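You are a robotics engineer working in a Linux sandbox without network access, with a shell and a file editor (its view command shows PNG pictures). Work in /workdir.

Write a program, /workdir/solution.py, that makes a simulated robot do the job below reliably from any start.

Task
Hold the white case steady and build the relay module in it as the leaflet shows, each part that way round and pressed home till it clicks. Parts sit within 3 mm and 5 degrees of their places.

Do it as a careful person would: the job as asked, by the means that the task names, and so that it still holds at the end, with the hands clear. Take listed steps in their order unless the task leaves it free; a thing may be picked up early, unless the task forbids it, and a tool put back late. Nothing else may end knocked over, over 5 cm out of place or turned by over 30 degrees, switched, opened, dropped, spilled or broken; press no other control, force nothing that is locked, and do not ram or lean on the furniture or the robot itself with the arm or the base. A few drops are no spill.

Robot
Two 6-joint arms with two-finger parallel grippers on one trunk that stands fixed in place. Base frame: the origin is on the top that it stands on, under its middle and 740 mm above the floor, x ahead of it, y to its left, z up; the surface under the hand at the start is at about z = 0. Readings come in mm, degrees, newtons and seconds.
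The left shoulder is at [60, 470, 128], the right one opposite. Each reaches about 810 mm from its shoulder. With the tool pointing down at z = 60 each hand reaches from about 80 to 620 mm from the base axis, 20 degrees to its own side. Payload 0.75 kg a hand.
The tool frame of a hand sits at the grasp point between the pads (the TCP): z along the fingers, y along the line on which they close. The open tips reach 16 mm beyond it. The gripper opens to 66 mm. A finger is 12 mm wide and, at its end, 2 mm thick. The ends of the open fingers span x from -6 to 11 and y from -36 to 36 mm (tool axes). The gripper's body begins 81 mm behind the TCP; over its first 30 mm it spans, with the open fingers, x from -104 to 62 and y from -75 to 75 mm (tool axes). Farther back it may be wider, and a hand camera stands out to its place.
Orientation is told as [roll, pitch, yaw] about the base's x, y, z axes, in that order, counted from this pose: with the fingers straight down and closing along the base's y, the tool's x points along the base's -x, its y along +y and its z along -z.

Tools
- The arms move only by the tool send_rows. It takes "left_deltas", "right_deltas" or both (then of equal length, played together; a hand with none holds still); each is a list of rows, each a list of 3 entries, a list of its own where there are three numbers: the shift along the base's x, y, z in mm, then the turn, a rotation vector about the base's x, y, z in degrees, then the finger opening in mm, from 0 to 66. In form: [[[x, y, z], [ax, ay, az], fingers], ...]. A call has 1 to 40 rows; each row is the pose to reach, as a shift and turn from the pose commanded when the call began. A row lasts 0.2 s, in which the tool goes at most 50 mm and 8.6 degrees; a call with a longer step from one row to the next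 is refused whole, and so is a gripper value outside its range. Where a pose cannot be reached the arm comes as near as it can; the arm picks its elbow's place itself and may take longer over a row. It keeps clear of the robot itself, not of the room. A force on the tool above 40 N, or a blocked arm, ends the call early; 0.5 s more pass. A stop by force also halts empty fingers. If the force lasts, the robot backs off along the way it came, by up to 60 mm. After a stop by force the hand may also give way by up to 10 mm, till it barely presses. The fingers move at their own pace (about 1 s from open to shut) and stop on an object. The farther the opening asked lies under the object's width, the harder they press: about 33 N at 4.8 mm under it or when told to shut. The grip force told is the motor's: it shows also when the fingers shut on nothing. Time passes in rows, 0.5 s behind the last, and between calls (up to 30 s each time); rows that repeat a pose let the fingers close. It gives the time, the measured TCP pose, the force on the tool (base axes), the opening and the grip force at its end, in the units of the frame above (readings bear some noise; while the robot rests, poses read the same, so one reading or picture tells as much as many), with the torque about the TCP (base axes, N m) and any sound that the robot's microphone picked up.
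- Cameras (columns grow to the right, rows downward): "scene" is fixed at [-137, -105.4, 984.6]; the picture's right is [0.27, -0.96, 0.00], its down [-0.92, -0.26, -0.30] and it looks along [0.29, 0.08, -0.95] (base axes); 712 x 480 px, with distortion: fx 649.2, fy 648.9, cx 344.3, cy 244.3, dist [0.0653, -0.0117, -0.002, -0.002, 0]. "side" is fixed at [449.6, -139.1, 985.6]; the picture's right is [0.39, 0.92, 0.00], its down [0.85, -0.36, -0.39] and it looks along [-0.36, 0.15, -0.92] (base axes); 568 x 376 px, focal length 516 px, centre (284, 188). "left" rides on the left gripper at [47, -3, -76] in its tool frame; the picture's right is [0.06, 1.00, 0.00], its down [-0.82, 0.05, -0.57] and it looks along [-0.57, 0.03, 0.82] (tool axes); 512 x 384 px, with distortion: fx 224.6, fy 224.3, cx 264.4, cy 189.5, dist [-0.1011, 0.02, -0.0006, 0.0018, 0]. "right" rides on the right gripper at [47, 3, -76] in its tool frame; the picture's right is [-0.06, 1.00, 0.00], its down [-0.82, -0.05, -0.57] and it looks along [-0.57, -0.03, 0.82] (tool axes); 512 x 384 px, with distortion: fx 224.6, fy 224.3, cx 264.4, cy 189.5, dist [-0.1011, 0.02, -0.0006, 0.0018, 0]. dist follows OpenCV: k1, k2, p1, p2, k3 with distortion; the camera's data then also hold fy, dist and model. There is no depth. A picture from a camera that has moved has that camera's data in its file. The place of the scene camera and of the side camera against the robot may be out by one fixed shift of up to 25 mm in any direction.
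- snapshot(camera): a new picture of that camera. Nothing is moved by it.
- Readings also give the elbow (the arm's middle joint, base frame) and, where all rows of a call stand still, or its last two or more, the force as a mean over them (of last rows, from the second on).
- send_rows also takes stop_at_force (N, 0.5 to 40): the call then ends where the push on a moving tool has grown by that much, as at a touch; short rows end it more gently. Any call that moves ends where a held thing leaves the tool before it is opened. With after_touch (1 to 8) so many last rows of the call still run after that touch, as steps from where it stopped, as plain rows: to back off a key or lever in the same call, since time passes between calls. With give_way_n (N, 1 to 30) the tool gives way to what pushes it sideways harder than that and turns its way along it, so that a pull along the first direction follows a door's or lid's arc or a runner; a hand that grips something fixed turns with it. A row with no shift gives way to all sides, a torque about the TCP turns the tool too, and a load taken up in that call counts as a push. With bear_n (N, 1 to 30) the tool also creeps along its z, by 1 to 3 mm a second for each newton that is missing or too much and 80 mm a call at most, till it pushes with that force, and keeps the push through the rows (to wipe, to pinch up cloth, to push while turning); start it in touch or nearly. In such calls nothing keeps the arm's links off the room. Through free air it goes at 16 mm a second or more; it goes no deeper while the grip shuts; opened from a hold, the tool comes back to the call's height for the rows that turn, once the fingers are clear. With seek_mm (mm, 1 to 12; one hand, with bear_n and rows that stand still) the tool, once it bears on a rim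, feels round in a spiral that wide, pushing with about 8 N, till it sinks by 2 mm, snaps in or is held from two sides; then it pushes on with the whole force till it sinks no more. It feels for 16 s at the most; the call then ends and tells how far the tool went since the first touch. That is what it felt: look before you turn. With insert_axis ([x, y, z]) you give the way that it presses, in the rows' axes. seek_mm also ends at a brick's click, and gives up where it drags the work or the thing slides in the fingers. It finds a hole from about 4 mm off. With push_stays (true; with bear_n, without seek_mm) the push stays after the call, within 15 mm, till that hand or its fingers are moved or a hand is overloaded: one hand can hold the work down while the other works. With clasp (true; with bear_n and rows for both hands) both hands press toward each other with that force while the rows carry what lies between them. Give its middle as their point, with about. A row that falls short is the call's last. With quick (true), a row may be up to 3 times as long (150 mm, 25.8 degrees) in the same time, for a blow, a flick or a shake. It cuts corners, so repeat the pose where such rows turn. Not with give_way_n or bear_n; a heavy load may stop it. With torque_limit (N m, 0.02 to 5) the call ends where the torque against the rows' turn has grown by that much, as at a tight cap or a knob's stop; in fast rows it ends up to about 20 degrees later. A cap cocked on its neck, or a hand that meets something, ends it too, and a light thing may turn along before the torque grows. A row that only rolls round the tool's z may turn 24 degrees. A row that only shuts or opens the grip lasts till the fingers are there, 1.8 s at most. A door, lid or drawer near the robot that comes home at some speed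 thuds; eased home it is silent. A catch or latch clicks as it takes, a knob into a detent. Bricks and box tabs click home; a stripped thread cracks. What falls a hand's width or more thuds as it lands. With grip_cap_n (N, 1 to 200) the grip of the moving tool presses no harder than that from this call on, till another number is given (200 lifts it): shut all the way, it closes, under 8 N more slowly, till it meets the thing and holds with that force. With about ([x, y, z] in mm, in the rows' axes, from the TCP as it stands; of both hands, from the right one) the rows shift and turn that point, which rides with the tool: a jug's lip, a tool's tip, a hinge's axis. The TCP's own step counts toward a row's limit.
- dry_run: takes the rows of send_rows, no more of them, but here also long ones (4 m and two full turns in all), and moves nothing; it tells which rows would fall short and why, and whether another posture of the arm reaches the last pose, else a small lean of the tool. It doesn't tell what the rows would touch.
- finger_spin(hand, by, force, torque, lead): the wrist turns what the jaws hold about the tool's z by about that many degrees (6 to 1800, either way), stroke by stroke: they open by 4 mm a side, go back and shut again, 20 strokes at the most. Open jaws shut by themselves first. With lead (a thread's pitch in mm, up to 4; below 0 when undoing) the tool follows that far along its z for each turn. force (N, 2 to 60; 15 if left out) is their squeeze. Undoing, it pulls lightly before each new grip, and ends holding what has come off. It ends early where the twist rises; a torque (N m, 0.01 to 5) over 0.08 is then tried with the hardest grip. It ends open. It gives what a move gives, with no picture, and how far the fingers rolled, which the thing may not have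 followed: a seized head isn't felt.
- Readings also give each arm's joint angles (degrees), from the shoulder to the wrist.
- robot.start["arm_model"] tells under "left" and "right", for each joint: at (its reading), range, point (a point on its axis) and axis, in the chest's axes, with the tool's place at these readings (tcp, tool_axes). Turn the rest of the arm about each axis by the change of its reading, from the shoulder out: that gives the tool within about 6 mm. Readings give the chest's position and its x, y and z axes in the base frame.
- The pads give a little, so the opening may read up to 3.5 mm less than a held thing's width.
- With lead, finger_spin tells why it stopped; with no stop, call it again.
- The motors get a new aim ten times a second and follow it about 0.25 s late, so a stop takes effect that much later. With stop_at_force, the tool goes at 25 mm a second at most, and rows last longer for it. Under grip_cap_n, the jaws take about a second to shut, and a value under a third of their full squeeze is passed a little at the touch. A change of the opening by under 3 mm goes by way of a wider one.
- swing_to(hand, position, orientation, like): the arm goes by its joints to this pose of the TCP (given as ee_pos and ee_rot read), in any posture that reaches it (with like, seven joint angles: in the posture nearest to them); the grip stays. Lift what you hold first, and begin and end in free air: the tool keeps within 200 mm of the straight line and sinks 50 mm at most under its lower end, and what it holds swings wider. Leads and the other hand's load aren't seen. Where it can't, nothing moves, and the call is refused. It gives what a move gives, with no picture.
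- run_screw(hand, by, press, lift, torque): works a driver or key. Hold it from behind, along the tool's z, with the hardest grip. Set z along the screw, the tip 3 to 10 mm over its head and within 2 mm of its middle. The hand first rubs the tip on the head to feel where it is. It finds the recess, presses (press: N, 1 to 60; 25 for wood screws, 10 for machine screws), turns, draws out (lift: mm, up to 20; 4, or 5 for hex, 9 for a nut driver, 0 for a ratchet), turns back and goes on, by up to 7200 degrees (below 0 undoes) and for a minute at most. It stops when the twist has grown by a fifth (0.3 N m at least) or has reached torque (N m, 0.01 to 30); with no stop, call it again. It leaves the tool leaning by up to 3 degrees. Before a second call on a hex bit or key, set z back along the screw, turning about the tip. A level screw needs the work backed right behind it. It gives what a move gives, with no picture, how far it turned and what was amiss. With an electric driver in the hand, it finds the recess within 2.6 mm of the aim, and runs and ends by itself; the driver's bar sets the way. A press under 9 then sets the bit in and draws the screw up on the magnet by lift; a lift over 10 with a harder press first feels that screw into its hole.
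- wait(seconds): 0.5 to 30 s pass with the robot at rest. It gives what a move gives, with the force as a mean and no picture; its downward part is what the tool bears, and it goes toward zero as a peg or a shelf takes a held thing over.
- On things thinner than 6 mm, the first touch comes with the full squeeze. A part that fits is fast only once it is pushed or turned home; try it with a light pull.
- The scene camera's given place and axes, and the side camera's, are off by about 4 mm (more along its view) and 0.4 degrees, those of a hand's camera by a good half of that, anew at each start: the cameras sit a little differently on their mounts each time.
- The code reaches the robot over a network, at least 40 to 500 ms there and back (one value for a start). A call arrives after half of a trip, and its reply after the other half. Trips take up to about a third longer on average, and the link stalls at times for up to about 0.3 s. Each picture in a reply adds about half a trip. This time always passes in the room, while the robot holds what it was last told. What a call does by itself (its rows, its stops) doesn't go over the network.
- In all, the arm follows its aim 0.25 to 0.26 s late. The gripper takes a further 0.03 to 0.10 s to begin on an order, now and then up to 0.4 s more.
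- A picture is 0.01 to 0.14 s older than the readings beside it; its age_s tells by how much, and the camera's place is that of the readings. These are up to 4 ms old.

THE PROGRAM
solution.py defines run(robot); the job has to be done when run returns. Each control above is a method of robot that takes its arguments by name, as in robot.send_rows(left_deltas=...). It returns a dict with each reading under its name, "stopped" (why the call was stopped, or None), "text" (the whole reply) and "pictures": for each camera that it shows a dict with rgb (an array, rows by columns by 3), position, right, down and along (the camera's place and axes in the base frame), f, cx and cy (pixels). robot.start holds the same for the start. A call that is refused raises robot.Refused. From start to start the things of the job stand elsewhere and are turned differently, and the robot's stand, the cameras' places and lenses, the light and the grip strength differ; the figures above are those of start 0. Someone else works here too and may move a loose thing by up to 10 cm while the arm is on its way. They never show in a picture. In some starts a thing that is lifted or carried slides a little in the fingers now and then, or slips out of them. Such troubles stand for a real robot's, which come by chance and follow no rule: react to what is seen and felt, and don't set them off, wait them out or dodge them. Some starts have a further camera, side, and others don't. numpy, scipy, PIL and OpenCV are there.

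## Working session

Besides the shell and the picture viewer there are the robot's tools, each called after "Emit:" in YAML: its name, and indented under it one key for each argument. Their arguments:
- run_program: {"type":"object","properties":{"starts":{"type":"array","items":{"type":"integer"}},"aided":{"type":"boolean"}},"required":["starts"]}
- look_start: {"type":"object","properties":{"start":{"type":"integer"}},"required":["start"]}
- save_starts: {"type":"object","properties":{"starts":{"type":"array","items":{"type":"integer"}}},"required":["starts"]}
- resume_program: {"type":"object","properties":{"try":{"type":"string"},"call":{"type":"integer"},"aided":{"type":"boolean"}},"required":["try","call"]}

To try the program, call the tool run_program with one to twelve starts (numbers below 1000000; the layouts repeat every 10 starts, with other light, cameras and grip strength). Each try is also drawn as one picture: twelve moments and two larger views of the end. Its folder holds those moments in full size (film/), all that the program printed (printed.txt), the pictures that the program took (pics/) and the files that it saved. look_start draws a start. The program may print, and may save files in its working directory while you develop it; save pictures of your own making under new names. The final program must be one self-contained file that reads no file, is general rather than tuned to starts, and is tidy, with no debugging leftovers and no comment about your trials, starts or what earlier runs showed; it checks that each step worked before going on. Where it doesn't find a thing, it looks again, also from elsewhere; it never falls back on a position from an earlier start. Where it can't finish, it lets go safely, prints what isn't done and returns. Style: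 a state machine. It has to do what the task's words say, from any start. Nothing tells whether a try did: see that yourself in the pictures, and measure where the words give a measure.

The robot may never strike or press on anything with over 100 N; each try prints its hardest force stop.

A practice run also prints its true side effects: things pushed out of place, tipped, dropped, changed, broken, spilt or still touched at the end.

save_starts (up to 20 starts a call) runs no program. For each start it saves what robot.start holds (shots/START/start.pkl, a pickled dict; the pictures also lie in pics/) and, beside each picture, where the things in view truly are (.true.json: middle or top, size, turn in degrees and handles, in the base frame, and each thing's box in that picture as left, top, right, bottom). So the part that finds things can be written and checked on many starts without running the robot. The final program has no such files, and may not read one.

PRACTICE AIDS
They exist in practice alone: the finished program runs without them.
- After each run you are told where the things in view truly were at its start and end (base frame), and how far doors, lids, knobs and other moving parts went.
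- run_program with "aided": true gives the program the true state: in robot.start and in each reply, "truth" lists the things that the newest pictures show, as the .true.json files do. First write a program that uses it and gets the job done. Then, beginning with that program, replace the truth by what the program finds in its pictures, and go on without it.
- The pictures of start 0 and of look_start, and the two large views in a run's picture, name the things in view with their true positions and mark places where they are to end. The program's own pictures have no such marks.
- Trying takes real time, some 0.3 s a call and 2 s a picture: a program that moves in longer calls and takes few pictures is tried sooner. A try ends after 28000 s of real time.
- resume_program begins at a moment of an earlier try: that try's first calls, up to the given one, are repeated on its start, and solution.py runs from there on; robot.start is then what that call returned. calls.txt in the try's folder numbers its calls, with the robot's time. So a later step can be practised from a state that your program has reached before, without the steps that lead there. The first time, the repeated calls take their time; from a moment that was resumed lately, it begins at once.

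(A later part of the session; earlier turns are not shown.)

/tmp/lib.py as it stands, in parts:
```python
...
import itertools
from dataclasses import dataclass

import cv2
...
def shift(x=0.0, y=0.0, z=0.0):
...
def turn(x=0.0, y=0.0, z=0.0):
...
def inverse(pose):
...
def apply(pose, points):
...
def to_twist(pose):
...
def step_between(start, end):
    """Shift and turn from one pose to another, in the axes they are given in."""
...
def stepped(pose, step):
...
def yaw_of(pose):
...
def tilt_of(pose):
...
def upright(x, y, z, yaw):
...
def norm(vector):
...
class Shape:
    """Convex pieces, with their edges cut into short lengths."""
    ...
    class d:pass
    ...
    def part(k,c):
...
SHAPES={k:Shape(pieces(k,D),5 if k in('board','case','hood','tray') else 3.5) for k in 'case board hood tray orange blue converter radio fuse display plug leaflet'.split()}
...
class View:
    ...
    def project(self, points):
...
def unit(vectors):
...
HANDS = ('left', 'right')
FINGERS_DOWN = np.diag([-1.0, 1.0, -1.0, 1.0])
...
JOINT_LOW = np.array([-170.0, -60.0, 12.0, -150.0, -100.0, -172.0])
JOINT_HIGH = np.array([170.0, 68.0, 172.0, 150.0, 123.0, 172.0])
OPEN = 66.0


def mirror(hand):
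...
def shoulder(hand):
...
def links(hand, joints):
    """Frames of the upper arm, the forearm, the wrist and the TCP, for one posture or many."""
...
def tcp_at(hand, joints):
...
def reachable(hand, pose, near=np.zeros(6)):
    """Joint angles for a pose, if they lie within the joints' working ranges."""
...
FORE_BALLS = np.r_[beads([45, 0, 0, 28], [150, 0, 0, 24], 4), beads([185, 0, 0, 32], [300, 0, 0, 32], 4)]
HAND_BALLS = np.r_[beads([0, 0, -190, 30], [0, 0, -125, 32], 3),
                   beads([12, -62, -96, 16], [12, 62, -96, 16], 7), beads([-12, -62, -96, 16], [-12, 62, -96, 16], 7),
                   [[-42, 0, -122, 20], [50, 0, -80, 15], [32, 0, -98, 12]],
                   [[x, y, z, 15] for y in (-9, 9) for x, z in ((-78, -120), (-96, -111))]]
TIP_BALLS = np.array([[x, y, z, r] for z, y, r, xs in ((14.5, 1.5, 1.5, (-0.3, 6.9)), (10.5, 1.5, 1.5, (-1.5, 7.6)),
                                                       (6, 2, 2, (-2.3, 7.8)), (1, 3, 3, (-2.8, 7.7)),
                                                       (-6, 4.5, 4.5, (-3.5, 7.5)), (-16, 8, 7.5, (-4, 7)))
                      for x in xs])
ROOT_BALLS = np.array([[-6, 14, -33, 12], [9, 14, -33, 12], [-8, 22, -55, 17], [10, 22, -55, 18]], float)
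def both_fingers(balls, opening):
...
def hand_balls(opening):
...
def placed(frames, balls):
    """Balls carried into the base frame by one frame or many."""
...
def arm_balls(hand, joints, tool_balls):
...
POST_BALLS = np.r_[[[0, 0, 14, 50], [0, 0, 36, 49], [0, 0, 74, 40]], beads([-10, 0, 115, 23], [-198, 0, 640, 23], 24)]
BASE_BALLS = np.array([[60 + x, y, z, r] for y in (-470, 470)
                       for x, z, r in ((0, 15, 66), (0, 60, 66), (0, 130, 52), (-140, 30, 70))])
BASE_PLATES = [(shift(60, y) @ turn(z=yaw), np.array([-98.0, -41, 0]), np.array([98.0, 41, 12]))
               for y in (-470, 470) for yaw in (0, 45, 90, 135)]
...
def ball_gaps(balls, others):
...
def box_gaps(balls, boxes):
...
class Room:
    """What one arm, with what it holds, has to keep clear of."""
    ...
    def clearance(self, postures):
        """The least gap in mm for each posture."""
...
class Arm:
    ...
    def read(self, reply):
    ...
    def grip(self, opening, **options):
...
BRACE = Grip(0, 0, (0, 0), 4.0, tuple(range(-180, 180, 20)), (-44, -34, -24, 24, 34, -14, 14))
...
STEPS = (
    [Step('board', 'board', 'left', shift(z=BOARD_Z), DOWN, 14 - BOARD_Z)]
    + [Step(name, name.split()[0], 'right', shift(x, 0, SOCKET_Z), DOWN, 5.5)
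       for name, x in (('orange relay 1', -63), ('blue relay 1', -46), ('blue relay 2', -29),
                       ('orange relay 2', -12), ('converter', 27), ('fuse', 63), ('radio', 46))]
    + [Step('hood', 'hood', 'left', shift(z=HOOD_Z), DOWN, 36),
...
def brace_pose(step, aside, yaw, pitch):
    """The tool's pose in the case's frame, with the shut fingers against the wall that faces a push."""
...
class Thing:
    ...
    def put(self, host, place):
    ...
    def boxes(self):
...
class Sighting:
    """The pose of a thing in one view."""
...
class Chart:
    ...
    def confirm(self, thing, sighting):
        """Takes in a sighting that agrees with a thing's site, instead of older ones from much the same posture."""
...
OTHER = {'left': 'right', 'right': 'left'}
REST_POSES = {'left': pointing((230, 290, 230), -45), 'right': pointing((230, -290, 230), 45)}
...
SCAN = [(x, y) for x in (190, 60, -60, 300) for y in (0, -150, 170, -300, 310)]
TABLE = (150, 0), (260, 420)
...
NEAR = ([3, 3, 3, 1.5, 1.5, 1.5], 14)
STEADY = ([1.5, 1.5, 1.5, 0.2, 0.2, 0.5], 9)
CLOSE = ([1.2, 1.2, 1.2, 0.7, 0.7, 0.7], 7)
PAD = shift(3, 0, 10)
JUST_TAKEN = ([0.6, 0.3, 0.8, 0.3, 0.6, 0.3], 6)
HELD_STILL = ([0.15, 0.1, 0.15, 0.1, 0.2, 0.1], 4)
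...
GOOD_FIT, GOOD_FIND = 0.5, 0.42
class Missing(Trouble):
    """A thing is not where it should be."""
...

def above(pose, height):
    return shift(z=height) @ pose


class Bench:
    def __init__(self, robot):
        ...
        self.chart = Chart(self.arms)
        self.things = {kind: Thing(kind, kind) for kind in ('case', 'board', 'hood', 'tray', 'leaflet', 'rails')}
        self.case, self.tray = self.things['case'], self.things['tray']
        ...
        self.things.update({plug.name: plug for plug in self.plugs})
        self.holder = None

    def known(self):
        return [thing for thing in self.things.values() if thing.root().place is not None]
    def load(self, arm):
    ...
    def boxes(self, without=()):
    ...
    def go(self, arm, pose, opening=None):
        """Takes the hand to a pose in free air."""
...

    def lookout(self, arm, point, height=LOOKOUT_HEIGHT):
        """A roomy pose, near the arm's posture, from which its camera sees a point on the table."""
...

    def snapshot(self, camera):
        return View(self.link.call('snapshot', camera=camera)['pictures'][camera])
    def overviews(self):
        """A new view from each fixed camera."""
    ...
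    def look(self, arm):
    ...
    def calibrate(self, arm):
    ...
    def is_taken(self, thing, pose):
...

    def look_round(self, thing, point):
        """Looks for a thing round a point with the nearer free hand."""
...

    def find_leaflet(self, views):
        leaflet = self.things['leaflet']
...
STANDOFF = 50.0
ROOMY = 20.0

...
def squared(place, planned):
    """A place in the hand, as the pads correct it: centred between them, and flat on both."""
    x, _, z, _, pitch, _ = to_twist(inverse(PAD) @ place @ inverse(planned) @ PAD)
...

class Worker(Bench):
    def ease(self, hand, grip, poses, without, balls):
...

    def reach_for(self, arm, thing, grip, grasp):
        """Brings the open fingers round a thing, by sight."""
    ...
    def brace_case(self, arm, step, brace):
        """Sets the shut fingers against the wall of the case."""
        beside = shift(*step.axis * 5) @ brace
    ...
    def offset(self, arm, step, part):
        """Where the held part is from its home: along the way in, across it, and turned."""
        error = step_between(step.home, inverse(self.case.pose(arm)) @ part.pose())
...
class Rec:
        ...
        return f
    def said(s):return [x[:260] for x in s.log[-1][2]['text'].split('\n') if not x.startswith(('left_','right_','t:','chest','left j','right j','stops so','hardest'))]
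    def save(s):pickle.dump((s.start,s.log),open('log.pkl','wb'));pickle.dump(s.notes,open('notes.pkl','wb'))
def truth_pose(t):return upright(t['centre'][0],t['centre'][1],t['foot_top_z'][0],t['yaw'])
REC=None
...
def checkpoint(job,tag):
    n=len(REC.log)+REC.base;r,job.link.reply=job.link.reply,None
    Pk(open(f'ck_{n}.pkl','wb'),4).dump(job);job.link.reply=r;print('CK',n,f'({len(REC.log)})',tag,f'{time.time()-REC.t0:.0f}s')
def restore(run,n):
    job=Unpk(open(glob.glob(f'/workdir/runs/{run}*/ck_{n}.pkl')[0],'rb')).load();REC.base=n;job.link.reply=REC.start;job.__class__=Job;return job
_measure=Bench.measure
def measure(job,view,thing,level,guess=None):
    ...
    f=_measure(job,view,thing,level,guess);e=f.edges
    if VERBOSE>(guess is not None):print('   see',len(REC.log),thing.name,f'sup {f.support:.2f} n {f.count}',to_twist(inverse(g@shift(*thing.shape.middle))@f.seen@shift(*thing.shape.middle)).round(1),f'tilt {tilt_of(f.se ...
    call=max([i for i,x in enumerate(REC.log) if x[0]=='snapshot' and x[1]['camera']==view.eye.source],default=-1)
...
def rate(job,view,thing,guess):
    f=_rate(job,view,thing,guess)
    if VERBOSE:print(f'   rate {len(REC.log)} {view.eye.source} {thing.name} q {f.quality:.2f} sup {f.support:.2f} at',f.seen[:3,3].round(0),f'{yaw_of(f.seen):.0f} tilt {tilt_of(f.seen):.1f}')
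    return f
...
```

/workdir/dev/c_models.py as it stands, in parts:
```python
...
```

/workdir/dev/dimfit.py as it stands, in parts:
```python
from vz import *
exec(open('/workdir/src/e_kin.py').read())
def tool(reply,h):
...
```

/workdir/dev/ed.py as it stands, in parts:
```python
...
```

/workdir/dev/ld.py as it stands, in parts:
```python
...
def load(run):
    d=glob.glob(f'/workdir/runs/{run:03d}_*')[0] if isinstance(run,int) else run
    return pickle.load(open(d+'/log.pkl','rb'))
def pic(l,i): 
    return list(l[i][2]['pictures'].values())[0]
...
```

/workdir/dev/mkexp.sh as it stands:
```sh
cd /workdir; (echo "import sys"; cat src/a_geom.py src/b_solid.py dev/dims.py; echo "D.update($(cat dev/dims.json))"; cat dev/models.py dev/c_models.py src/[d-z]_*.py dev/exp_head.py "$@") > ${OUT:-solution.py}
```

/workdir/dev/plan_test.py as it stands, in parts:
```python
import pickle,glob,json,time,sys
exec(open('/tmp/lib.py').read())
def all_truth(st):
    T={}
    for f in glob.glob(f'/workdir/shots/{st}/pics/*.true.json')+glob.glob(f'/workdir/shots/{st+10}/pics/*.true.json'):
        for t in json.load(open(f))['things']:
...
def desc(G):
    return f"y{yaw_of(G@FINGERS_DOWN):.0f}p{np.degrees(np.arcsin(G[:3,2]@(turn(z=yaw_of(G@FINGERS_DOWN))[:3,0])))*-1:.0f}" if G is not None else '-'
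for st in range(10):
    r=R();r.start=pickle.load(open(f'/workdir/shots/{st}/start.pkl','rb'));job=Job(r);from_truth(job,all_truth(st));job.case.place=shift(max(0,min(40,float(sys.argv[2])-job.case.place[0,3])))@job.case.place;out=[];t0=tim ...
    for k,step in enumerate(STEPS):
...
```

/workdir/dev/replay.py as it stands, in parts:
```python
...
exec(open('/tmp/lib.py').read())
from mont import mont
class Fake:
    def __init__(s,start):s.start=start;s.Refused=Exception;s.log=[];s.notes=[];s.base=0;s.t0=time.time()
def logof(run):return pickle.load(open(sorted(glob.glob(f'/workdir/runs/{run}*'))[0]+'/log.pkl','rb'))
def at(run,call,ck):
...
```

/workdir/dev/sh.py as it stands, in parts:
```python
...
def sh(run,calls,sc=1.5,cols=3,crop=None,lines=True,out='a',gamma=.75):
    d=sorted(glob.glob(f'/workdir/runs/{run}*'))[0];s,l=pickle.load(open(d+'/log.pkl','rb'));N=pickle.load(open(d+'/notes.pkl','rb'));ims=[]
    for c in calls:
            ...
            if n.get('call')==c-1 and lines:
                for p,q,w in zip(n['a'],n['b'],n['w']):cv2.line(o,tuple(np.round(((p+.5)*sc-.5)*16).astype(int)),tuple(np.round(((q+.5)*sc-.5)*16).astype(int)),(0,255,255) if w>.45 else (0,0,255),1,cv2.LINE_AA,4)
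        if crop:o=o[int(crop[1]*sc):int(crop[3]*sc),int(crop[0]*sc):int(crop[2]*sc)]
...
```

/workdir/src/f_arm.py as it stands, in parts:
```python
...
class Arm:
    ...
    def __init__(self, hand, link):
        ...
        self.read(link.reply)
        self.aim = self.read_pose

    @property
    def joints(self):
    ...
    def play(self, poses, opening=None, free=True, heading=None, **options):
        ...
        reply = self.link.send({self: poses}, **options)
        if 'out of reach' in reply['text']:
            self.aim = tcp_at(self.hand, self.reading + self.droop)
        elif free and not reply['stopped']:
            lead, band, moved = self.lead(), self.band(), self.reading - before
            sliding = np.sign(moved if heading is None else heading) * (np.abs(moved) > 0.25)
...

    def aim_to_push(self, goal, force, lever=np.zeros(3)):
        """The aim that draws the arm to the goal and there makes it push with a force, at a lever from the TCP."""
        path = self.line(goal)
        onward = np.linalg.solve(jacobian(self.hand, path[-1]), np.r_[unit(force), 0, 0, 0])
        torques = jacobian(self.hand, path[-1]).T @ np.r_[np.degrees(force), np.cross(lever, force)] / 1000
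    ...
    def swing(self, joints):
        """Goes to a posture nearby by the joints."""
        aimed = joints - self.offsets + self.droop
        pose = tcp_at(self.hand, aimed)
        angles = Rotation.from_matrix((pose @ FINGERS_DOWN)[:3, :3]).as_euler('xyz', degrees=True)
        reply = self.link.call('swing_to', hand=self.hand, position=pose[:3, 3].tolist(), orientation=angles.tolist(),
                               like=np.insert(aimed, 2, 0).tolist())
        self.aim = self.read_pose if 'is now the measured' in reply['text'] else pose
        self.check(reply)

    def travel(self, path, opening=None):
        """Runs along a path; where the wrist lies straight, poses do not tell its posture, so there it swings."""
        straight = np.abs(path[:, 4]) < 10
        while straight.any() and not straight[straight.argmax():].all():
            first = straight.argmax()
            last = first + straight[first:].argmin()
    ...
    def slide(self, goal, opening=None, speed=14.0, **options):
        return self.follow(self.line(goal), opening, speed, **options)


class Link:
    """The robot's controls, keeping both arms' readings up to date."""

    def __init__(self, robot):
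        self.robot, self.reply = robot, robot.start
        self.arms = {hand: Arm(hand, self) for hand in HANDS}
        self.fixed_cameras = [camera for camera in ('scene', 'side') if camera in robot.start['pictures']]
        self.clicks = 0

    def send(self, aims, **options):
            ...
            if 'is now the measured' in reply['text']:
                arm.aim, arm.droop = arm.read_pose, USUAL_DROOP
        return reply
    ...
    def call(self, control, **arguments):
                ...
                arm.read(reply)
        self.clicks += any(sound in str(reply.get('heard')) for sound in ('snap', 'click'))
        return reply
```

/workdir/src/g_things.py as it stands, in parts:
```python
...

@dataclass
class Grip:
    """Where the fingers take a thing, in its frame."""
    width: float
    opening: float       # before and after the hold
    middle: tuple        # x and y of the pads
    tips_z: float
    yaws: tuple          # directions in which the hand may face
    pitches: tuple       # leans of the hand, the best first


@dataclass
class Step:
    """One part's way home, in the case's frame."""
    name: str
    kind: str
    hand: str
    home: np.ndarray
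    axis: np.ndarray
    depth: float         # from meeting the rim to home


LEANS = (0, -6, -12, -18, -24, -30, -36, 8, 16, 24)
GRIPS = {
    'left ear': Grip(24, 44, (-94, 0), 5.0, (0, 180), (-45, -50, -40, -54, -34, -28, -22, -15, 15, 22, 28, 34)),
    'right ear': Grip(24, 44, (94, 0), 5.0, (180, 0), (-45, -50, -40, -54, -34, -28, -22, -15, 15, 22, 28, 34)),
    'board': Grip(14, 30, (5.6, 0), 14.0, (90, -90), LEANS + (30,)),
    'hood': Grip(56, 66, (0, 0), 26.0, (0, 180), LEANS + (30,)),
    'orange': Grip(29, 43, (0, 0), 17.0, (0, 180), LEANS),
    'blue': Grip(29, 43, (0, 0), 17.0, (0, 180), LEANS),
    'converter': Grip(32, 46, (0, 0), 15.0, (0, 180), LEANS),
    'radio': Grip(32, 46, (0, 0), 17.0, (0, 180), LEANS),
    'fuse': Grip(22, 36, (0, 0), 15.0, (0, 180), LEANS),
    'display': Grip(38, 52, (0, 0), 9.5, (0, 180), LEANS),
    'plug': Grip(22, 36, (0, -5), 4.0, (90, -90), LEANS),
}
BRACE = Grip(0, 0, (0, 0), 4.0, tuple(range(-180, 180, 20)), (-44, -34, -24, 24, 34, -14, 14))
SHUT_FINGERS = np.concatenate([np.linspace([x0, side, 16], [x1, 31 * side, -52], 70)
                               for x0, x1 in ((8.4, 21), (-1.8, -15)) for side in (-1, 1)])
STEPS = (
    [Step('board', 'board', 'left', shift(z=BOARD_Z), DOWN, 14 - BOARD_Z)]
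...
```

```bash
cd /workdir/dev; cat > /tmp/t.py <<'E'
import pickle,glob,json,time,sys
exec(open('/tmp/lib.py').read())
exec(open('plan_test.py').read().split('for st in range(10)')[0].split('exec(')[1].split('\n',1)[1])
def diag(job,hand,grip,poses,without):
    P=[reachable(hand,p) for p in poses]
    if any(j is None for j in P):return None
    P=np.array(P);boxes=job.boxes(without)
    room=Room(hand,np.r_[HAND_BALLS,both_fingers(ROOT_BALLS,grip.opening)],boxes,np.zeros((0,4)))
    tips=placed(np.array(poses),both_fingers(TIP_BALLS,grip.width))
    up,fore,_,tool=links(hand,P);B=np.concatenate([placed(fore,FORE_BALLS),placed(tool,room.tool_balls)],axis=1)
    return dict(post=ball_gaps(B,POST_BALLS).min(),postfore=ball_gaps(B[:,:8],POST_BALLS).min(),box=box_gaps(B,room.boxes).min(),tip=box_gaps(tips,room.boxes).min()*8,tippost=8*(ball_gaps(tips,POST_BALLS).min()-4),wrist=np.abs(P[:,4]).min(),slack=np.minimum(P-JOINT_LOW,JOINT_HIGH-P).min())
for st,dx in((1,40),(3,0),(4,0),(0,0)):
    r=R();r.start=pickle.load(open(f'/workdir/shots/{st}/start.pkl','rb'));job=Job(r);from_truth(job,all_truth(st));job.case.place=shift(dx)@job.case.place
    for s in STEPS[:10]:job.things[s.name].put(job.case,s.home)
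    for s,p in zip(STEPS[10:13],job.plugs):p.put(job.case,s.home)
    job.plugs[3].place=None
    step=STEPS[13];out=[]
    for aside in(-17,-21,-25,-36,17,21,25):
      for yaw in BRACE.yaws:
        for pitch in BRACE.pitches+(0,):
            pose=job.case.pose()@brace_pose(step,aside,yaw,pitch);d=diag(job,'left',BRACE,[pose,above(pose,50)],[job.case])
            if d:out.append((min(d.values()),aside,yaw,pitch,{k:round(v) for k,v in d.items()}))
    out.sort(key=lambda x:-x[0]);print(st,len(out))
    for o in out[:6]:print('  ',o)
E
OUT=/tmp/lib.py sh mkexp.sh;python - < /tmp/t.py
```

```text
1 924
   (np.float64(3.1397771778608217), 25, -80, 14, {'post': 3, 'postfore': 34, 'box': 14, 'tip': 17, 'tippost': 208, 'wrist': 71, 'slack': 29})
   (np.float64(3.1355149469433883), -36, 140, -14, {'post': 5, 'postfore': 51, 'box': 3, 'tip': 39, 'tippost': 214, 'wrist': 75, 'slack': 32})
   (np.float64(2.4153377770595714), 21, -20, 24, {'post': 10, 'postfore': 45, 'box': 2, 'tip': 33, 'tippost': 287, 'wrist': 108, 'slack': 4})
   (np.float64(2.2453532537322403), -25, 100, 0, {'post': 3, 'postfore': 85, 'box': 2, 'tip': 38, 'tippost': 271, 'wrist': 61, 'slack': 40})
   (np.float64(2.2453532537321905), 17, 80, 0, {'post': 5, 'postfore': 84, 'box': 2, 'tip': 3, 'tippost': 285, 'wrist': 68, 'slack': 31})
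   (np.float64(2.2453532537321834), 25, 80, 0, {'post': 9, 'postfore': 83, 'box': 2, 'tip': 38, 'tippost': 302, 'wrist': 70, 'slack': 29})
3 911
   (np.float64(14.715555293060184), -25, 80, -24, {'post': 22, 'postfore': 57, 'box': 15, 'tip': 31, 'tippost': 519, 'wrist': 49, 'slack': 44})
   (np.float64(14.28549362734227), -36, -100, 14, {'post': 21, 'postfore': 83, 'box': 14, 'tip': 31, 'tippost': 550, 'wrist': 51, 'slack': 45})
   (np.float64(13.581161462797024), 25, 120, -24, {'post': 15, 'postfore': 41, 'box': 14, 'tip': 29, 'tippost': 456, 'wrist': 79, 'slack': 26})
   (np.float64(13.545139735150713), 21, 120, -24, {'post': 16, 'postfore': 41, 'box': 14, 'tip': 16, 'tippost': 455, 'wrist': 78, 'slack': 27})
   (np.float64(13.501139425727537), -36, -100, 24, {'post': 16, 'postfore': 60, 'box': 14, 'tip': 31, 'tippost': 531, 'wrist': 48, 'slack': 46})
   (np.float64(12.932561299797097), -36, 80, -24, {'post': 23, 'postfore': 64, 'box': 13, 'tip': 31, 'tippost': 552, 'wrist': 48, 'slack': 46})
4 867
   (np.float64(13.847247060000463), 25, -80, 14, {'post': 32, 'postfore': 88, 'box': 14, 'tip': 17, 'tippost': 643, 'wrist': 87, 'slack': 18})
   (np.float64(12.67135256705458), 25, -100, 24, {'post': 21, 'postfore': 52, 'box': 13, 'tip': 17, 'tippost': 619, 'wrist': 86, 'slack': 18})
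   (np.float64(11.97128854570849), 25, -100, 14, {'post': 39, 'postfore': 83, 'box': 12, 'tip': 20, 'tippost': 664, 'wrist': 80, 'slack': 21})
   (np.float64(11.705716552013897), 25, 80, -34, {'post': 12, 'postfore': 30, 'box': 13, 'tip': 21, 'tippost': 615, 'wrist': 93, 'slack': 14})
   (np.float64(11.567876024547779), 25, 80, -14, {'post': 44, 'postfore': 88, 'box': 12, 'tip': 22, 'tippost': 683, 'wrist': 80, 'slack': 22})
   (np.float64(11.567876024547694), -25, 80, -14, {'post': 19, 'postfore': 65, 'box': 12, 'tip': 13, 'tippost': 384, 'wrist': 73, 'slack': 31})
0 891
   (np.float64(14.715555293060294), 25, 100, -24, {'post': 22, 'postfore': 64, 'box': 15, 'tip': 31, 'tippost': 610, 'wrist': 90, 'slack': 18})
   (np.float64(14.056500976990812), 25, -80, 24, {'post': 17, 'postfore': 59, 'box': 14, 'tip': 31, 'tippost': 595, 'wrist': 91, 'slack': 17})
   (np.float64(13.927106664445805), 21, -80, 24, {'post': 15, 'postfore': 58, 'box': 14, 'tip': 14, 'tippost': 572, 'wrist': 90, 'slack': 18})
   (np.float64(13.847247060000292), 25, -80, 14, {'post': 29, 'postfore': 86, 'box': 14, 'tip': 17, 'tippost': 598, 'wrist': 81, 'slack': 23})
   (np.float64(13.049452406831932), 21, 120, -24, {'post': 28, 'postfore': 77, 'box': 14, 'tip': 16, 'tippost': 615, 'wrist': 100, 'slack': 13})
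   (np.float64(12.67135256705468), 25, -100, 24, {'post': 16, 'postfore': 49, 'box': 13, 'tip': 17, 'tippost': 575, 'wrist': 78, 'slack': 24})
```

```bash
cd /workdir/dev; cat > /tmp/p1.py <<'E'
s=open('/workdir/src/i_work.py').read()
a=s.index('class Worker(Bench):');b=s.index('    def reach_for')
s=s[:a]+'''@dataclass
class Option:
    """One way for a hand to take a part or to hold the case."""
    score: float
    grip: Grip
    grasp: np.ndarray
    thing: Thing
    balls: np.ndarray    # the room that the arm takes meanwhile


@dataclass
class Plan:
    score: float
    take: Option = None
    hold: Option = None


class Planner(Bench):
    def weigh(self, hand, grip, thing, choices):
        """Scores choices of (grasp, cost, poses it needs, those that the other hand must allow) by their least gap."""
        room = Room(hand, np.r_[HAND_BALLS, both_fingers(ROOT_BALLS, grip.opening)], self.boxes([thing]), np.zeros((0, 4)))
        tips = np.r_[both_fingers(TIP_BALLS, grip.width), both_fingers(TIP_BALLS, grip.opening)]
        options = []
        for grasp, cost, poses, shared in choices:
            postures = [reachable(hand, pose) for pose in poses]
            if all(joints is not None for joints in postures):
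                postures, at_tips = np.array(postures), placed(np.array(poses), tips)
                tip_gap = min(box_gaps(at_tips, room.boxes).min(), ball_gaps(at_tips, room.balls).min() - 4)
                slack = min(np.abs(postures[:, 4]).min() - 8, np.minimum(postures - JOINT_LOW, JOINT_HIGH - postures).min() - 3)
                ease = min(room.clearance(postures).min(), 8 * tip_gap, 2.5 * slack, ROOMY)
                balls = arm_balls(hand, postures[:shared], hand_balls(grip.opening)).reshape(-1, 4)
                options.append(Option(ease * (1 - cost), grip, grasp, thing, balls))
        return sorted((option for option in options if option.score > 0), key=lambda option: -option.score)

    def takes(self, step, part):
        """Ways to carry a part home; a plug is fetched before the other hand comes in."""
        grip, case, choices = GRIPS[step.kind], self.case.pose(), []
        before = case @ shift(*-step.axis * (step.depth + 10)) @ step.home
        for yaw, (rank, pitch) in itertools.product(grip.yaws, enumerate(grip.pitches)):
            grasp = grasp_pose(grip, yaw, pitch)
            poses = [case @ step.home @ grasp, before @ grasp, above(before @ grasp, 30),
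                     part.pose() @ grasp, above(part.pose() @ grasp, STANDOFF), viewpoint(part.pose() @ grasp)]
            choices.append((grasp, 0.03 * rank, poses, 3 if step.kind == 'plug' else 6))
        return self.weigh(step.hand, grip, part, choices)

    def holds(self, step):
        """Ways to hold the case: by its ear, or against a plug's push by the far wall, beside any plug there."""
        hand = OTHER[step.hand]
        if step.kind == 'plug':
            grip, asides = BRACE, (0,) if step.axis is TO_BACK else (-18, 18, -25, 25)
            grasps = [(brace_pose(step, aside, yaw, pitch), 0.02 * rank + 0.01 * abs(aside))
                      for aside in asides for yaw in grip.yaws for rank, pitch in enumerate(grip.pitches)]
        else:
            grip = GRIPS[hand + ' ear']
            grasps = [(grasp_pose(grip, yaw, pitch), 0.01 * rank) for yaw in grip.yaws for rank, pitch in enumerate(grip.pitches)]
        poses = [self.case.pose() @ grasp for grasp, _ in grasps]
        return self.weigh(hand, grip, self.case, [(*grasp, [pose, above(pose, STANDOFF), viewpoint(pose)], 1)
                                                  for grasp, pose in zip(grasps, poses)])

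    def paired(self, takes, holds):
        """The take and the hold that leave most room, also between the two arms."""
        best = Plan(0.0)
        for hold in holds:
            for take in itertools.takewhile(lambda take: take.score * hold.score / ROOMY > best.score, takes):
                gap = min(ball_gaps(take.balls, hold.balls).min(), ROOMY)
                best = max(best, Plan(take.score * hold.score * gap / ROOMY ** 2, take, hold), key=lambda plan: plan.score)
        return best


class Worker(Planner):
'''+s[b:]
open('/workdir/src/i_work.py','w').write(s)
from ed import sub
sub('src/g_things.py',("tuple(range(-180, 180, 20))","tuple(range(-180, 180, 30))"))
E
python - < /tmp/p1.py; OUT=/tmp/lib.py sh mkexp.sh
cat > plan_lib.py <<'E'
import pickle,glob,json,time,sys
exec(open('/tmp/lib.py').read())
def all_truth(st):
    T={}
    for f in glob.glob(f'/workdir/shots/{st}/pics/*.true.json')+glob.glob(f'/workdir/shots/{st+10}/pics/*.true.json'):
        for t in json.load(open(f))['things']:
            if not any(u['name']==t['name'] and norm(np.subtract(u['centre'],t['centre']))<8 for u in T.values()):T[len(T)]=t
    return list(T.values())
class R:pass
def desc(G):
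    return f"y{yaw_of(G@FINGERS_DOWN):.0f}p{np.degrees(np.arcsin(G[:3,2]@(turn(z=yaw_of(G@FINGERS_DOWN))[:3,0])))*-1:.0f}" if G is not None else '-'
def mk(st):
    r=R();r.start=pickle.load(open(f'/workdir/shots/{st}/start.pkl','rb'));job=Job(r);from_truth(job,all_truth(st));return job
def plan_all(job,first=10,last=14):
    out=[];sc=[]
    for k,step in enumerate(STEPS[:last]):
        if k<first:job.things[step.name].put(job.case,step.home);continue
        parts=[job.things[step.name]] if step.name in job.things else [t for t in job.plugs if t.host is None]
        takes=sorted([o for p in parts for o in job.takes(step,p)],key=lambda o:-o.score);holds=job.holds(step)
        P=job.paired(takes,holds);sc.append(P.score)
        if P.take:out.append(f"{P.score:.0f}({P.take.score:.0f},{P.hold.score:.0f},{ball_gaps(P.take.balls,P.hold.balls).min():.0f}) {desc(P.take.grasp)} H{desc(P.hold.grasp)}@{P.hold.grasp[0,3]-step.home[0,3]:.0f}")
        else:out.append(f'none({len(takes)},{len(holds)})')
        (P.take.thing if P.take else parts[0]).put(job.case,step.home)
    return sc,' | '.join(out)
E
cat > /tmp/t.py <<'E'
exec(open('plan_lib.py').read())
for st in range(10):
    t0=time.time();print(st,plan_all(mk(st))[1],f'{time.time()-t0:.0f}s',flush=True)
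E
python - < /tmp/t.py
```

```text
0 1(1,20,18) y-90p-12 Hy-90p-34@1 | 9(14,13,29) y-90p16 Hy-60p-24@-1 | 1(5,5,52) y-90p-6 Hy30p-44@-33 | 7(15,9,32) y90p-12 Hy-90p24@26 3s
1 none(0,31) | none(0,27) | 13(18,15,35) y90p-18 Hy60p-44@-30 | none(14,0) 3s
2 10(11,18,25) y90p-6 Hy90p34@-1 | 18(18,20,26) y90p-18 Hy-60p-44@-5 | 3(9,8,13) y-90p-0 Hy-90p14@26 | 6(15,8,28) y90p-12 Hy-90p14@26 3s
3 18(18,20,26) y90p-18 Hy-60p-44@-5 | 9(11,16,23) y90p-6 Hy120p34@-7 | 8(10,15,31) y90p-18 Hy60p-44@-23 | 3(9,10,12) y-90p-0 Hy90p-24@-26 3s
4 1(1,20,39) y-90p-12 Hy-120p-44@5 | 15(15,20,26) y90p-18 Hy-60p-44@-5 | 1(9,4,13) y-90p-0 Hy-90p14@26 | none(0,13) 3s
5 12(12,20,44) y-90p8 Hy-90p-34@1 | none(0,20) | 14(18,15,31) y90p-18 Hy60p-44@-23 | 4(17,4,35) y90p-30 Hy30p-34@-24 3s
6 10(11,18,23) y90p-6 Hy120p34@-7 | 18(18,20,32) y90p-18 Hy-90p-44@1 | 3(5,10,52) y-90p-6 Hy30p-44@-33 | 8(18,9,45) y90p-18 Hy-90p24@26 3s
7 12(12,20,62) y-90p8 Hy-60p-44@-5 | 12(13,19,26) y90p-18 Hy-60p-44@-5 | 11(15,15,22) y90p-12 Hy60p-44@-30 | 1(2,9,31) y-90p-6 Hy60p-34@-22 3s
8 9(11,17,23) y90p-6 Hy120p34@-7 | 10(11,18,23) y90p-6 Hy120p34@-7 | 10(18,12,28) y90p-18 Hy30p-44@-33 | 8(16,10,29) y90p-36 Hy90p-24@24 3s
9 11(11,20,62) y-90p8 Hy-60p-44@-5 | 4(4,19,27) y-90p-6 Hy-60p-34@-4 | 14(18,15,31) y90p-18 Hy60p-44@-23 | 8(18,9,20) y90p-24 Hy60p-34@-22 3s
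```

```bash
cd /workdir/dev; cat > /tmp/t.py <<'E'
exec(open('plan_lib.py').read())
def diag(job,hand,grip,poses,without):
    P=[reachable(hand,p) for p in poses]
    if any(j is None for j in P):return {'reach':-99}
    P=np.array(P);boxes=job.boxes(without)
    room=Room(hand,np.r_[HAND_BALLS,both_fingers(ROOT_BALLS,grip.opening)],boxes,np.zeros((0,4)))
    tips=placed(np.array(poses),np.r_[both_fingers(TIP_BALLS,grip.width),both_fingers(TIP_BALLS,grip.opening)])
    up,fore,_,tool=links(hand,P);B=np.concatenate([placed(fore,FORE_BALLS),placed(tool,room.tool_balls)],axis=1)
    S=np.minimum(P-JOINT_LOW,JOINT_HIGH-P).min(axis=0)
    return {'post':ball_gaps(B[:,8:],POST_BALLS).min(),'fore':ball_gaps(B[:,:8],POST_BALLS).min(),'box':box_gaps(B,room.boxes).min(),'tip':box_gaps(tips,room.boxes).min()*8,'tpost':8*(ball_gaps(tips,POST_BALLS).min()-4),'wr':2.5*(np.abs(P[:,4]).min()-8),f'j{S.argmin()+1}':2.5*(S.min()-3),'all':room.clearance(P).min()+.01}
def row(job,poses_of,without):
    out=[]
    for yaw in(90,-90):
        for pitch in(-36,-24,-12,0,8,16,24):
            d=diag(job,'right',GRIPS['plug'],poses_of(grasp_pose(GRIPS['plug'],yaw,pitch)),without);k=min(d,key=d.get);out.append(f'{k[:4]:>4}{min(d[k],20):3.0f}' if -90<d[k]<20 else '   -   ' if d[k]<0 else '  ok   ')
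    return ' '.join(out)
for st in(0,4,5,7):
    job=mk(st);print(st,to_twist(job.case.pose()))
    for s in STEPS[:10]:job.things[s.name].put(job.case,s.home)
    for s in STEPS[10:]:
        C=job.case.pose();b=C@shift(*-s.axis*18)@s.home
        print(s.name[:2],row(job,lambda g:[C@s.home@g,b@g,above(b@g,30)],[]))
    for p in job.plugs:print('pl',row(job,lambda g:[p.pose()@g,above(p.pose()@g,50),viewpoint(p.pose()@g)],[p]))
E
python - < /tmp/t.py
```

```text
0 [167.  38.   0.   0.   0. -64.]
fr post-49 post-31 post-11  box  7  box  2  box -3  box -7  tip-14  box -5  box  2 post-22 post-32 post-33 post-34
fr post-11 post 10  box 16  box  7  box  2  box -3  box -7  tip-14  box -5  box  2  box  9  box 15 post 18 post  4
ba    -       -       -      j3  1  box  2  box -3  box -7  tip-14  box -5  box  2    -       -       -       -   
ba    -       -     box 16  box  7  box  2  box -3  box -7  tip-14  box -5  box  2  box  9  box-10  box-29    -   
pl   ok      ok      ok      ok    post 10 post  5 post  2 post -9 post  4 post  8   ok      ok      ok      ok   
pl   ok      ok      ok      ok      ok      ok      ok      ok      ok      ok      ok      ok      ok      ok   
pl   j3 17   ok      ok      ok      ok      ok      ok      j6 13   ok      ok      ok      ok      ok      ok   
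pl   ok      ok      ok      ok      ok     all 16  all  8  all -7  all 11   ok      ok      ok      ok      ok   
4 [156.  26.   0.   0.   0. -56.]
fr tpos-35 post-21 post-11 post  3  box  2  box -3  box -7  tip-14  box -5  box  2 post -5 post -6 post -9 tpos-20
fr post -4 post  9  box 16  box  7  box  2  box -3  box -7  tip-14  box -5  box  2  box  9  box 15 post 15 post  5
ba    -       -       -     box  7  box  2  box -3  box -7  tip-14  box -5  box  2  box  9    -       -       -   
ba    -       -     box 16  box  7  box  2  box -3  box -7  tip-14  box -5  box  2  box  9  box 15   j2 19    -   
pl post-22 post-23 post-21 post-10 post -6 post -1 post  4 post  8 post  2 post -4 post-14 post-19 post-24 post-22
pl post 15   ok      ok      ok      ok      ok      ok      ok      ok      ok      ok      ok      ok      ok   
pl  box 19   ok      ok      ok      ok      ok      ok      ok      ok      ok      ok      ok      ok      ok   
pl   ok      ok      ok      ok      ok      ok      ok      ok      ok      ok      ok      ok      ok      ok   
5 [ 142.   18.    0.   -0.   -0. -109.]
fr fore-22 post  4 post 14  box  7  box  2  box -3  box -7  tip-14  box -5  box  2  box  9 post 15 post  8 post  1
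fr    -       -    tpos-75 tpos-34 tpos -8 tpos -8 tpos-10  tip-14  box -5 tpos-14 tpos-57 tpos-85    -       -   
ba  box 13   ok     box 16  box  7  box  2  box -3  box -7  tip-14  box -5  box  2  box  9  box 15  box  0  box-17
ba   ok      ok     box 16  box  7  box  2  box -3  box -7  tip-14  box -5  box  2  box  9  box 15   ok     box 12
pl   ok      ok      ok      ok      ok      ok      ok      ok      ok      ok      ok      ok      ok      ok   
pl   ok      ok      ok      ok      ok      ok      ok      ok      ok      ok      ok      ok      ok      ok   
pl  box 20   ok      ok      ok      ok      ok      ok     box 19   ok      ok      ok      ok      ok      ok   
pl   ok      ok      ok      ok      ok      ok      ok      ok      ok      ok      ok      ok      ok      ok   
7 [ 186.   52.    0.   -0.   -0. -104.]
fr    -       -     box 16  box  7  box  2  box -3  box -7  tip-14  box -5  box  2  box  9  box 15   j2 11    -   
fr post-12 post  9  box 16  box  7  box  2  box -3  box -7  tip-14  box -5  box  2  box  9  box 15 post 12 post  4
ba    -      j2  4  box 16  box  7  box  2  box -3  box -7  tip-14  box -5  box  2  box  9  box 15  box -2  box-21
ba  box 10   ok     box 16  box  7  box  2  box -3  box -7  tip-14  box -5  box  2  box  9  box 15  box -3  box-22
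pl    -    tpos-36 post-14 post -1 post  7 post 13  box  6  box  2  box 12 post  8 post -4 post-12 tpos-29 tpos-54
pl   ok      ok      ok      ok      ok      ok      ok      ok      ok      ok      ok      ok      ok      ok   
pl   ok      ok      ok      ok      ok      ok      ok      ok      ok      ok      ok      ok      ok      ok   
pl   ok      ok      ok      ok      ok      ok      ok      ok      ok      ok      ok      ok      ok      ok   
```

```bash
cd /workdir/dev; cat > /tmp/p1.py <<'E'
from ed import sub
sub('src/i_work.py',('''        room = Room(hand, np.r_[HAND_BALLS, both_fingers(ROOT_BALLS, grip.opening)], self.boxes([thing]), np.zeros((0, 4)))
        tips = np.r_[both_fingers(TIP_BALLS, grip.width), both_fingers(TIP_BALLS, grip.opening)]
''','''        room = Room(hand, HAND_BALLS, self.boxes([thing]), np.zeros((0, 4)))
        finger = np.r_[TIP_BALLS, ROOT_BALLS]
        fingers = np.r_[both_fingers(finger, grip.width), both_fingers(finger, grip.opening)]
        weights = np.where(fingers[:, 2] > -20, 8, 3)
'''),('''                postures, at_tips = np.array(postures), placed(np.array(poses), tips)
                tip_gap = min(box_gaps(at_tips, room.boxes).min(), ball_gaps(at_tips, room.balls).min() - 4)
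''','''                postures, balls = np.array(postures), placed(np.array(poses), fingers)
                gaps = np.minimum(box_gaps(balls, room.boxes), ball_gaps(balls, room.balls) - 3) * weights
'''),("8 * tip_gap, 2.5 * slack, ROOMY)","gaps.min(), 2.5 * slack, ROOMY)"),("ROOMY = 20.0","ROOMY = 16.0"),
('''grip, case, choices = GRIPS[step.kind], self.case.pose(), []''','''grip, case, choices = GRIPS[step.kind], self.case.pose(), []
        lying = part.pose() if part else None'''),
('''above(before @ grasp, 30),
                     part.pose() @ grasp, above(part.pose() @ grasp, STANDOFF), viewpoint(part.pose() @ grasp)]
''','''above(before @ grasp, 30)]
            if part:
                poses += [lying @ grasp, above(lying @ grasp, STANDOFF), viewpoint(lying @ grasp)]
'''))
E
python - < /tmp/p1.py; OUT=/tmp/lib.py sh mkexp.sh
cat > /tmp/t.py <<'E'
exec(open('plan_lib.py').read())
def sc(st,dx,dy,dyaw):
    job=mk(st);job.case.place=stepped(job.case.place,np.array([dx,dy,0,0,0,dyaw]))
    for s in STEPS[:10]:job.things[s.name].put(job.case,s.home)
    for p in job.plugs:p.place=None
    out=[]
    for s,p in zip(STEPS[10:],job.plugs):
        t=job.takes(s,None);out.append(job.paired(t,job.holds(s)).score if t else 0);p.put(job.case,s.home)
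    return ' '.join(f'{x:2.0f}' for x in out)
for st in eval(sys.argv[1]):
    print(st,to_twist(mk(st).case.pose())[[0,1,5]],sc(st,0,0,0),flush=True)
for st in eval(sys.argv[2]):
    y=np.clip(-90-yaw_of(mk(st).case.pose()),-20,20)
    for dx,dy in((42,0),(30,-30),(30,30),(10,-40)):print(st,dx,dy,' | '.join(f'{d:.0f}: '+sc(st,dx,dy,d) for d in ((y,0) if abs(y)>15 else (-20,0,20))),flush=True)
E
(python - "range(5)" "[1,0]" < /tmp/t.py > /tmp/o1 &  python - "range(5,10)" "[4,5]" < /tmp/t.py > /tmp/o2; wait); cat /tmp/o1 /tmp/o2
```

```text
0 [167.  38. -64.]  4 16  5 11
1 [111.  19. -93.]  0  0 13  0
2 [181.  22. -56.] 16 16  8 10
3 [ 194.   22. -101.] 16 16 13 10
4 [156.  26. -56.]  4 16  4 11
1 42 0 -20: 16  5 13 10 | 0: 16  0 13  2 | 20:  0 16  9  9
1 30 -30 -20: 16  0 13  2 | 0:  2  3 13  5 | 20:  0 16  0  9
1 30 30 -20: 16  0 13 13 | 0: 16  0 13  9 | 20:  6  4 13  6
1 10 -40 -20:  0  0 12  0 | 0:  0  0 13  0 | 20:  0 14  0  7
0 42 0 -20:  2  0  4  3 | 0: 14  0  4  0
0 30 -30 -20:  6  2 11  3 | 0: 16  4  9  4
0 30 30 -20:  9  2  0  4 | 0: 16  4  0  6
0 10 -40 -20:  6 10 13 11 | 0: 12 14  9  8
5 [ 142.   18. -109.] 16  0 13  7
6 [187.  30. -67.] 13 16  9 12
7 [ 186.   52. -104.] 16 16 13 12
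8 [174.  -5. -90.] 11 15 13  9
9 [ 162.   31. -122.] 16  4 13 13
4 42 0 -20: 16 16 13 11 | 0: 16 16 11 13
4 30 -30 -20: 10 16 10 11 | 0: 16 16  9 13
4 30 30 -20: 16 15  4 11 | 0: 15 16  1 12
4 10 -40 -20:  4 16  7 11 | 0: 14 16  9  9
5 42 0 19: 11  6 12  9 | 0:  9 13 13 10
5 30 -30 19:  3 15 13  9 | 0: 13  4 13  9
5 30 30 19: 12  4 13 11 | 0: 11 16 13 12
5 10 -40 19:  0 15 12  9 | 0: 16  0 12  2
```

```bash
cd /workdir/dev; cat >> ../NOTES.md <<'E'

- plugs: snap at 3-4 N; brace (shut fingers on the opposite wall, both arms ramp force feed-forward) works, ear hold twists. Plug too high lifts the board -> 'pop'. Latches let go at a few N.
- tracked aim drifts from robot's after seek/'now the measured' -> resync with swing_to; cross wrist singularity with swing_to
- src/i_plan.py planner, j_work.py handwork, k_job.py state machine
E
git --version 2>/dev/null; mkdir -p ../old; cp -r ../src ../old/src_1; rm ../src/i_work.py
cat > ../src/i_plan.py <<'E'
# ----------------------------------------------------------------------------
# Planning: the grasps and holds that leave both arms most room.
# ----------------------------------------------------------------------------

STANDOFF = 50.0
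ROOMY, ENOUGH = 16.0, 5.0
CASE_SHIFTS = [(0, 0)] + [(r * np.cos(a), r * np.sin(a)) for r in (22, 40) for a in np.radians([0, -30, 30, -60, 60, -90, 90, 180])]
CASE_TURNS = (0, -10, 10, -19, 19)
SPARE_SPOTS = [(x, y) for x in (90, 140, 40, 190, 290) for y in (-130, -180, -230, -280, 130, 180, 230)]


def viewpoint(grasp):
    """Where the hand first looks at what it is going to grasp."""
    return above(grasp @ shift(z=-45), 18)


def way_in(grasp):
    return [grasp, above(grasp, STANDOFF), viewpoint(grasp)]


@dataclass
class Option:
    """One way for a hand to take a part or to hold the case."""
    score: float
    hand: str
    grip: Grip
    grasp: np.ndarray
    thing: Thing
    balls: np.ndarray    # the room that the arm takes meanwhile


@dataclass
class Plan:
    score: float = 0.0
    take: Option = None
    hold: Option = None


def best_first(options):
    return sorted(options, key=lambda option: -option.score)


def paired(takes, holds):
    """The take and the hold that leave most room, also between the two arms."""
    best, takes = Plan(), best_first(takes)
    for hold in best_first(holds):
        for take in itertools.takewhile(lambda take: take.score * hold.score / ROOMY > best.score, takes):
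            gap = min(ball_gaps(take.balls, hold.balls).min(), ROOMY)
            best = best_first([best, Plan(take.score * hold.score * gap / ROOMY ** 2, take, hold)])[0]
    return best


@contextmanager
def supposing(thing, place):
    """Lets a thing lie elsewhere, in thought."""
    real = thing.host, thing.place
    thing.host, thing.place = None, place
    try:
        yield
    finally:
        thing.host, thing.place = real


class Planner(Bench):
    def weigh(self, hand, grip, thing, choices, shared=None):
        """Scores choices of (grasp, cost, poses that it needs) by their least gap; fingers need less than the rest."""
        room = Room(hand, HAND_BALLS, self.boxes([thing]), np.zeros((0, 4)))
        finger = np.r_[TIP_BALLS, ROOT_BALLS]
        fingers = np.r_[both_fingers(finger, grip.width), both_fingers(finger, grip.opening)]
        weights = np.where(fingers[:, 2] > -20, 8, 3)
        options = []
        for grasp, cost, poses in choices:
            postures = list(itertools.takewhile(lambda joints: joints is not None, (reachable(hand, pose) for pose in poses)))
            if len(postures) < len(poses):
                continue
            postures, balls = np.array(postures), placed(np.array(poses), fingers)
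            gaps = np.minimum(box_gaps(balls, room.boxes), ball_gaps(balls, room.balls) - 3) * weights
            slack = min(np.abs(postures[:, 4]).min() - 8, np.minimum(postures - JOINT_LOW, JOINT_HIGH - postures).min() - 3)
            ease = min(gaps.min(), 2.5 * slack, ROOMY)
            ease = ease > 0 and min(ease, room.clearance(postures).min())
            if ease > 0:
                taken = arm_balls(hand, postures[:shared], hand_balls(grip.opening)).reshape(-1, 4)
                options.append(Option(ease * (1 - cost), hand, grip, grasp, thing, taken))
        return best_first(options)

    def takes(self, step, part=None):
        """Ways to bring a part home; a plug is fetched before the other hand comes in."""
        grip, case = GRIPS[step.kind], self.case.pose()
        before = case @ step.short_of_home(step.depth + 8)
        in_hand = part is not None and isinstance(part.host, Arm)
        choices = [(grasp, cost, [case @ step.home @ grasp, before @ grasp, above(before @ grasp, 35)]
                    + (way_in(part.pose() @ grasp) if part and not in_hand else []))
                   for grasp, cost in ([(inverse(part.place), 0)] if in_hand else grip.grasps())]
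        return self.weigh(step.hand, grip, part, choices, 3 if step.is_sideways else None)

    def ear_holds(self, hand, *places):
        grip = GRIPS[hand + ' ear']
        choices = [(grasp, cost / 3, [pose for place in places for pose in way_in(place @ grasp)]) for grasp, cost in grip.grasps()]
        return self.weigh(hand, grip, self.case, choices, 1)

    def braces(self, step):
        """Ways to take a plug's push at the far wall: in line with it, or beside the plug that sits there."""
        choices = []
        for aside in (0,) if step.axis is TO_BACK else (-18, 18, -25, 25):
            for yaw, (rank, pitch) in itertools.product(BRACE.yaws, enumerate(BRACE.pitches)):
                brace = brace_pose(step, aside, yaw, pitch)
                pose = self.case.pose() @ brace
                choices.append((brace, 0.02 * rank + 0.01 * abs(aside), [pose, pose @ shift(z=-20), viewpoint(pose)]))
        return self.weigh(OTHER[step.hand], BRACE, self.case, choices, 1)

    def holds(self, step):
        return self.braces(step) if step.is_sideways else self.ear_holds(OTHER[step.hand], self.case.pose())

    def best_plan(self, step, parts):
        """The best plan for a step; the present hold is kept where it will do."""
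        takes = [take for part in parts for take in self.takes(step, part)]
        if self.hold and self.hold.hand != step.hand and not step.is_sideways:
            plan = paired(takes, [self.hold])
            if plan.score > 0.6 * self.hold.score:
                return plan
        return paired(takes, self.holds(step)) if takes else Plan()

    def is_clear(self, thing, margin):
        """Whether a thing, with what sits in it, keeps a margin from all else."""
        own = [other for other in self.known() if other.root() is thing]
        balls = np.concatenate([placed(other.pose() @ inverse(other.place), other.balls()) for other in own])
        fixed = np.r_[POST_BALLS, BASE_BALLS]
        return min(box_gaps(balls, BASE_PLATES + self.boxes(own)).min(), ball_gaps(balls, fixed).min()) > margin

    def roomier_place(self, step, score):
        """A place for the case near its first one where a step has more room, and a hold to slide it there."""
        here, best = self.case.pose(), (1.5 * score, None, None)
        places = [stepped(self.berth, np.array([x, y, 0, 0, 0, yaw])) for x, y in CASE_SHIFTS for yaw in CASE_TURNS]
        for place in sorted(places, key=lambda place: norm(step_between(here, place) * [1, 1, 1, 1, 1, 1.8])):
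            with supposing(self.case, place):
                takes = self.takes(step) if self.is_clear(self.case, 10) else []
                score = paired(takes, self.holds(step)).score if takes and takes[0].score > best[0] else 0
            holds = score > best[0] and best_first(self.ear_holds('left', here, place) + self.ear_holds('right', here, place))
            if holds:
                best = score, place, holds[0]
            if best[0] > 2 * ENOUGH:
                break
        return best[1:]

    def handier_place(self, step, part, score):
        """A place on the table from which a part is easier to bring home, and a way to lay it there."""
        grip, holds, here, best = GRIPS[step.kind], self.holds(step), part.pose(), (1.5 * score, None, None)
        picks = best_first(option for hand in HANDS for option in self.weigh(
            hand, grip, part, [(grasp, cost, way_in(here @ grasp)) for grasp, cost in grip.grasps()]))
        for spot in sorted(SPARE_SPOTS, key=lambda spot: norm(here[:2, 3] - spot)):
            for yaw in range(0, 360, 45):
                place = upright(*spot, 0, yaw_of(here) + yaw)
                with supposing(part, place):
                    score = paired(self.takes(step, part), holds).score if self.is_clear(part, 25) else 0
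                for pick in picks[:6] if score > best[0] else []:
                    if pick.score > best[0] and self.weigh(pick.hand, grip, part, [(pick.grasp, 0, way_in(place @ pick.grasp))]):
                        best = min(score, pick.score), place, pick
            if best[0] > 0.7 * min([pick.score for pick in picks[:1]], default=0):
                break
        return best[1:]
E
cat > ../src/j_work.py <<'E'
# ----------------------------------------------------------------------------
# The handwork: taking hold, lining up, pressing home and letting go.
# ----------------------------------------------------------------------------


def squared(place, planned):
    """A place in the hand, as the pads correct it: centred between them, and flat on both."""
    x, _, z, _, pitch, _ = to_twist(inverse(PAD) @ place @ inverse(planned) @ PAD)
    return PAD @ shift(x, 0, z) @ turn(y=pitch) @ inverse(PAD) @ planned


class Worker(Planner):
    def sight(self, arm, thing, pose):
        """Goes to where the hand sees a thing that it is about to touch, and makes sure that it still lies there."""
        root, planned = thing.root(), thing.pose()
        self.go(arm, viewpoint(pose), OPEN)
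        self.spot(self.look(arm), root)
        if norm(step_between(planned, thing.pose())) > 15:
            raise Moved(root)

    def grasp(self, option):
        """Shuts the fingers on a thing, by sight."""
        arm, thing, grip, grasp = self.arms[option.hand], option.thing, option.grip, option.grasp
        self.sight(arm, thing, thing.pose() @ grasp)
        height = thing.shape.high[2] - grip.tips_z + 7
        arm.slide(above(thing.pose(arm) @ grasp, height), grip.opening)
        view = self.look(arm)
        self.track(view, thing.root(), NEAR)
        if thing.host:
            self.track(view, thing, STEADY)
        arm.settle(above(thing.pose(arm) @ grasp, height), 1.5, tries=2)
        arm.slide(above(thing.pose(arm) @ grasp, 1.0), speed=8)
        arm.settle(thing.pose(arm) @ grasp, 0.8, tries=3)
        arm.check(arm.grip(0))
        if not grip.is_met_by(arm.gap):
            self.let_go(arm, grip)
            raise Missing(thing)

    def let_go(self, arm, grip):
        arm.relax()
        arm.grip(grip.opening)
        arm.rise(STANDOFF)

    def hold_case(self, hold):
        self.grasp(hold)
        self.hold = hold

    def brace_case(self, step, brace):
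        """Sets the shut fingers against the wall of the case."""
        arm, beside = self.arms[brace.hand], shift(*step.axis * 3) @ brace.grasp
        self.sight(arm, self.case, self.case.pose() @ beside)
        arm.grip(0)
        arm.slide(self.case.pose(arm) @ beside @ shift(z=-20))
        self.track(self.look(arm), self.case, NEAR)
        arm.settle(self.case.pose(arm) @ beside @ shift(z=-20), 1.5, tries=2)
        arm.slide(self.case.pose(arm) @ beside, speed=5)
        arm.settle(self.case.pose(arm) @ beside, 1.0, tries=2)
        arm.slide(self.case.pose(arm) @ shift(*-step.axis) @ brace.grasp, speed=3, free=False)
        self.hold = brace

    def free_case(self):
        hold, self.hold = self.hold, None
        if hold and hold.grip is BRACE:
            arm = self.arms[hold.hand]
            arm.slide(arm.pose @ shift(z=-20), speed=8)
            arm.slide(viewpoint(arm.pose @ shift(z=20)))
        elif hold:
            self.let_go(self.arms[hold.hand], hold.grip)

    def slide_case(self, place):
        """Draws the held case over the table."""
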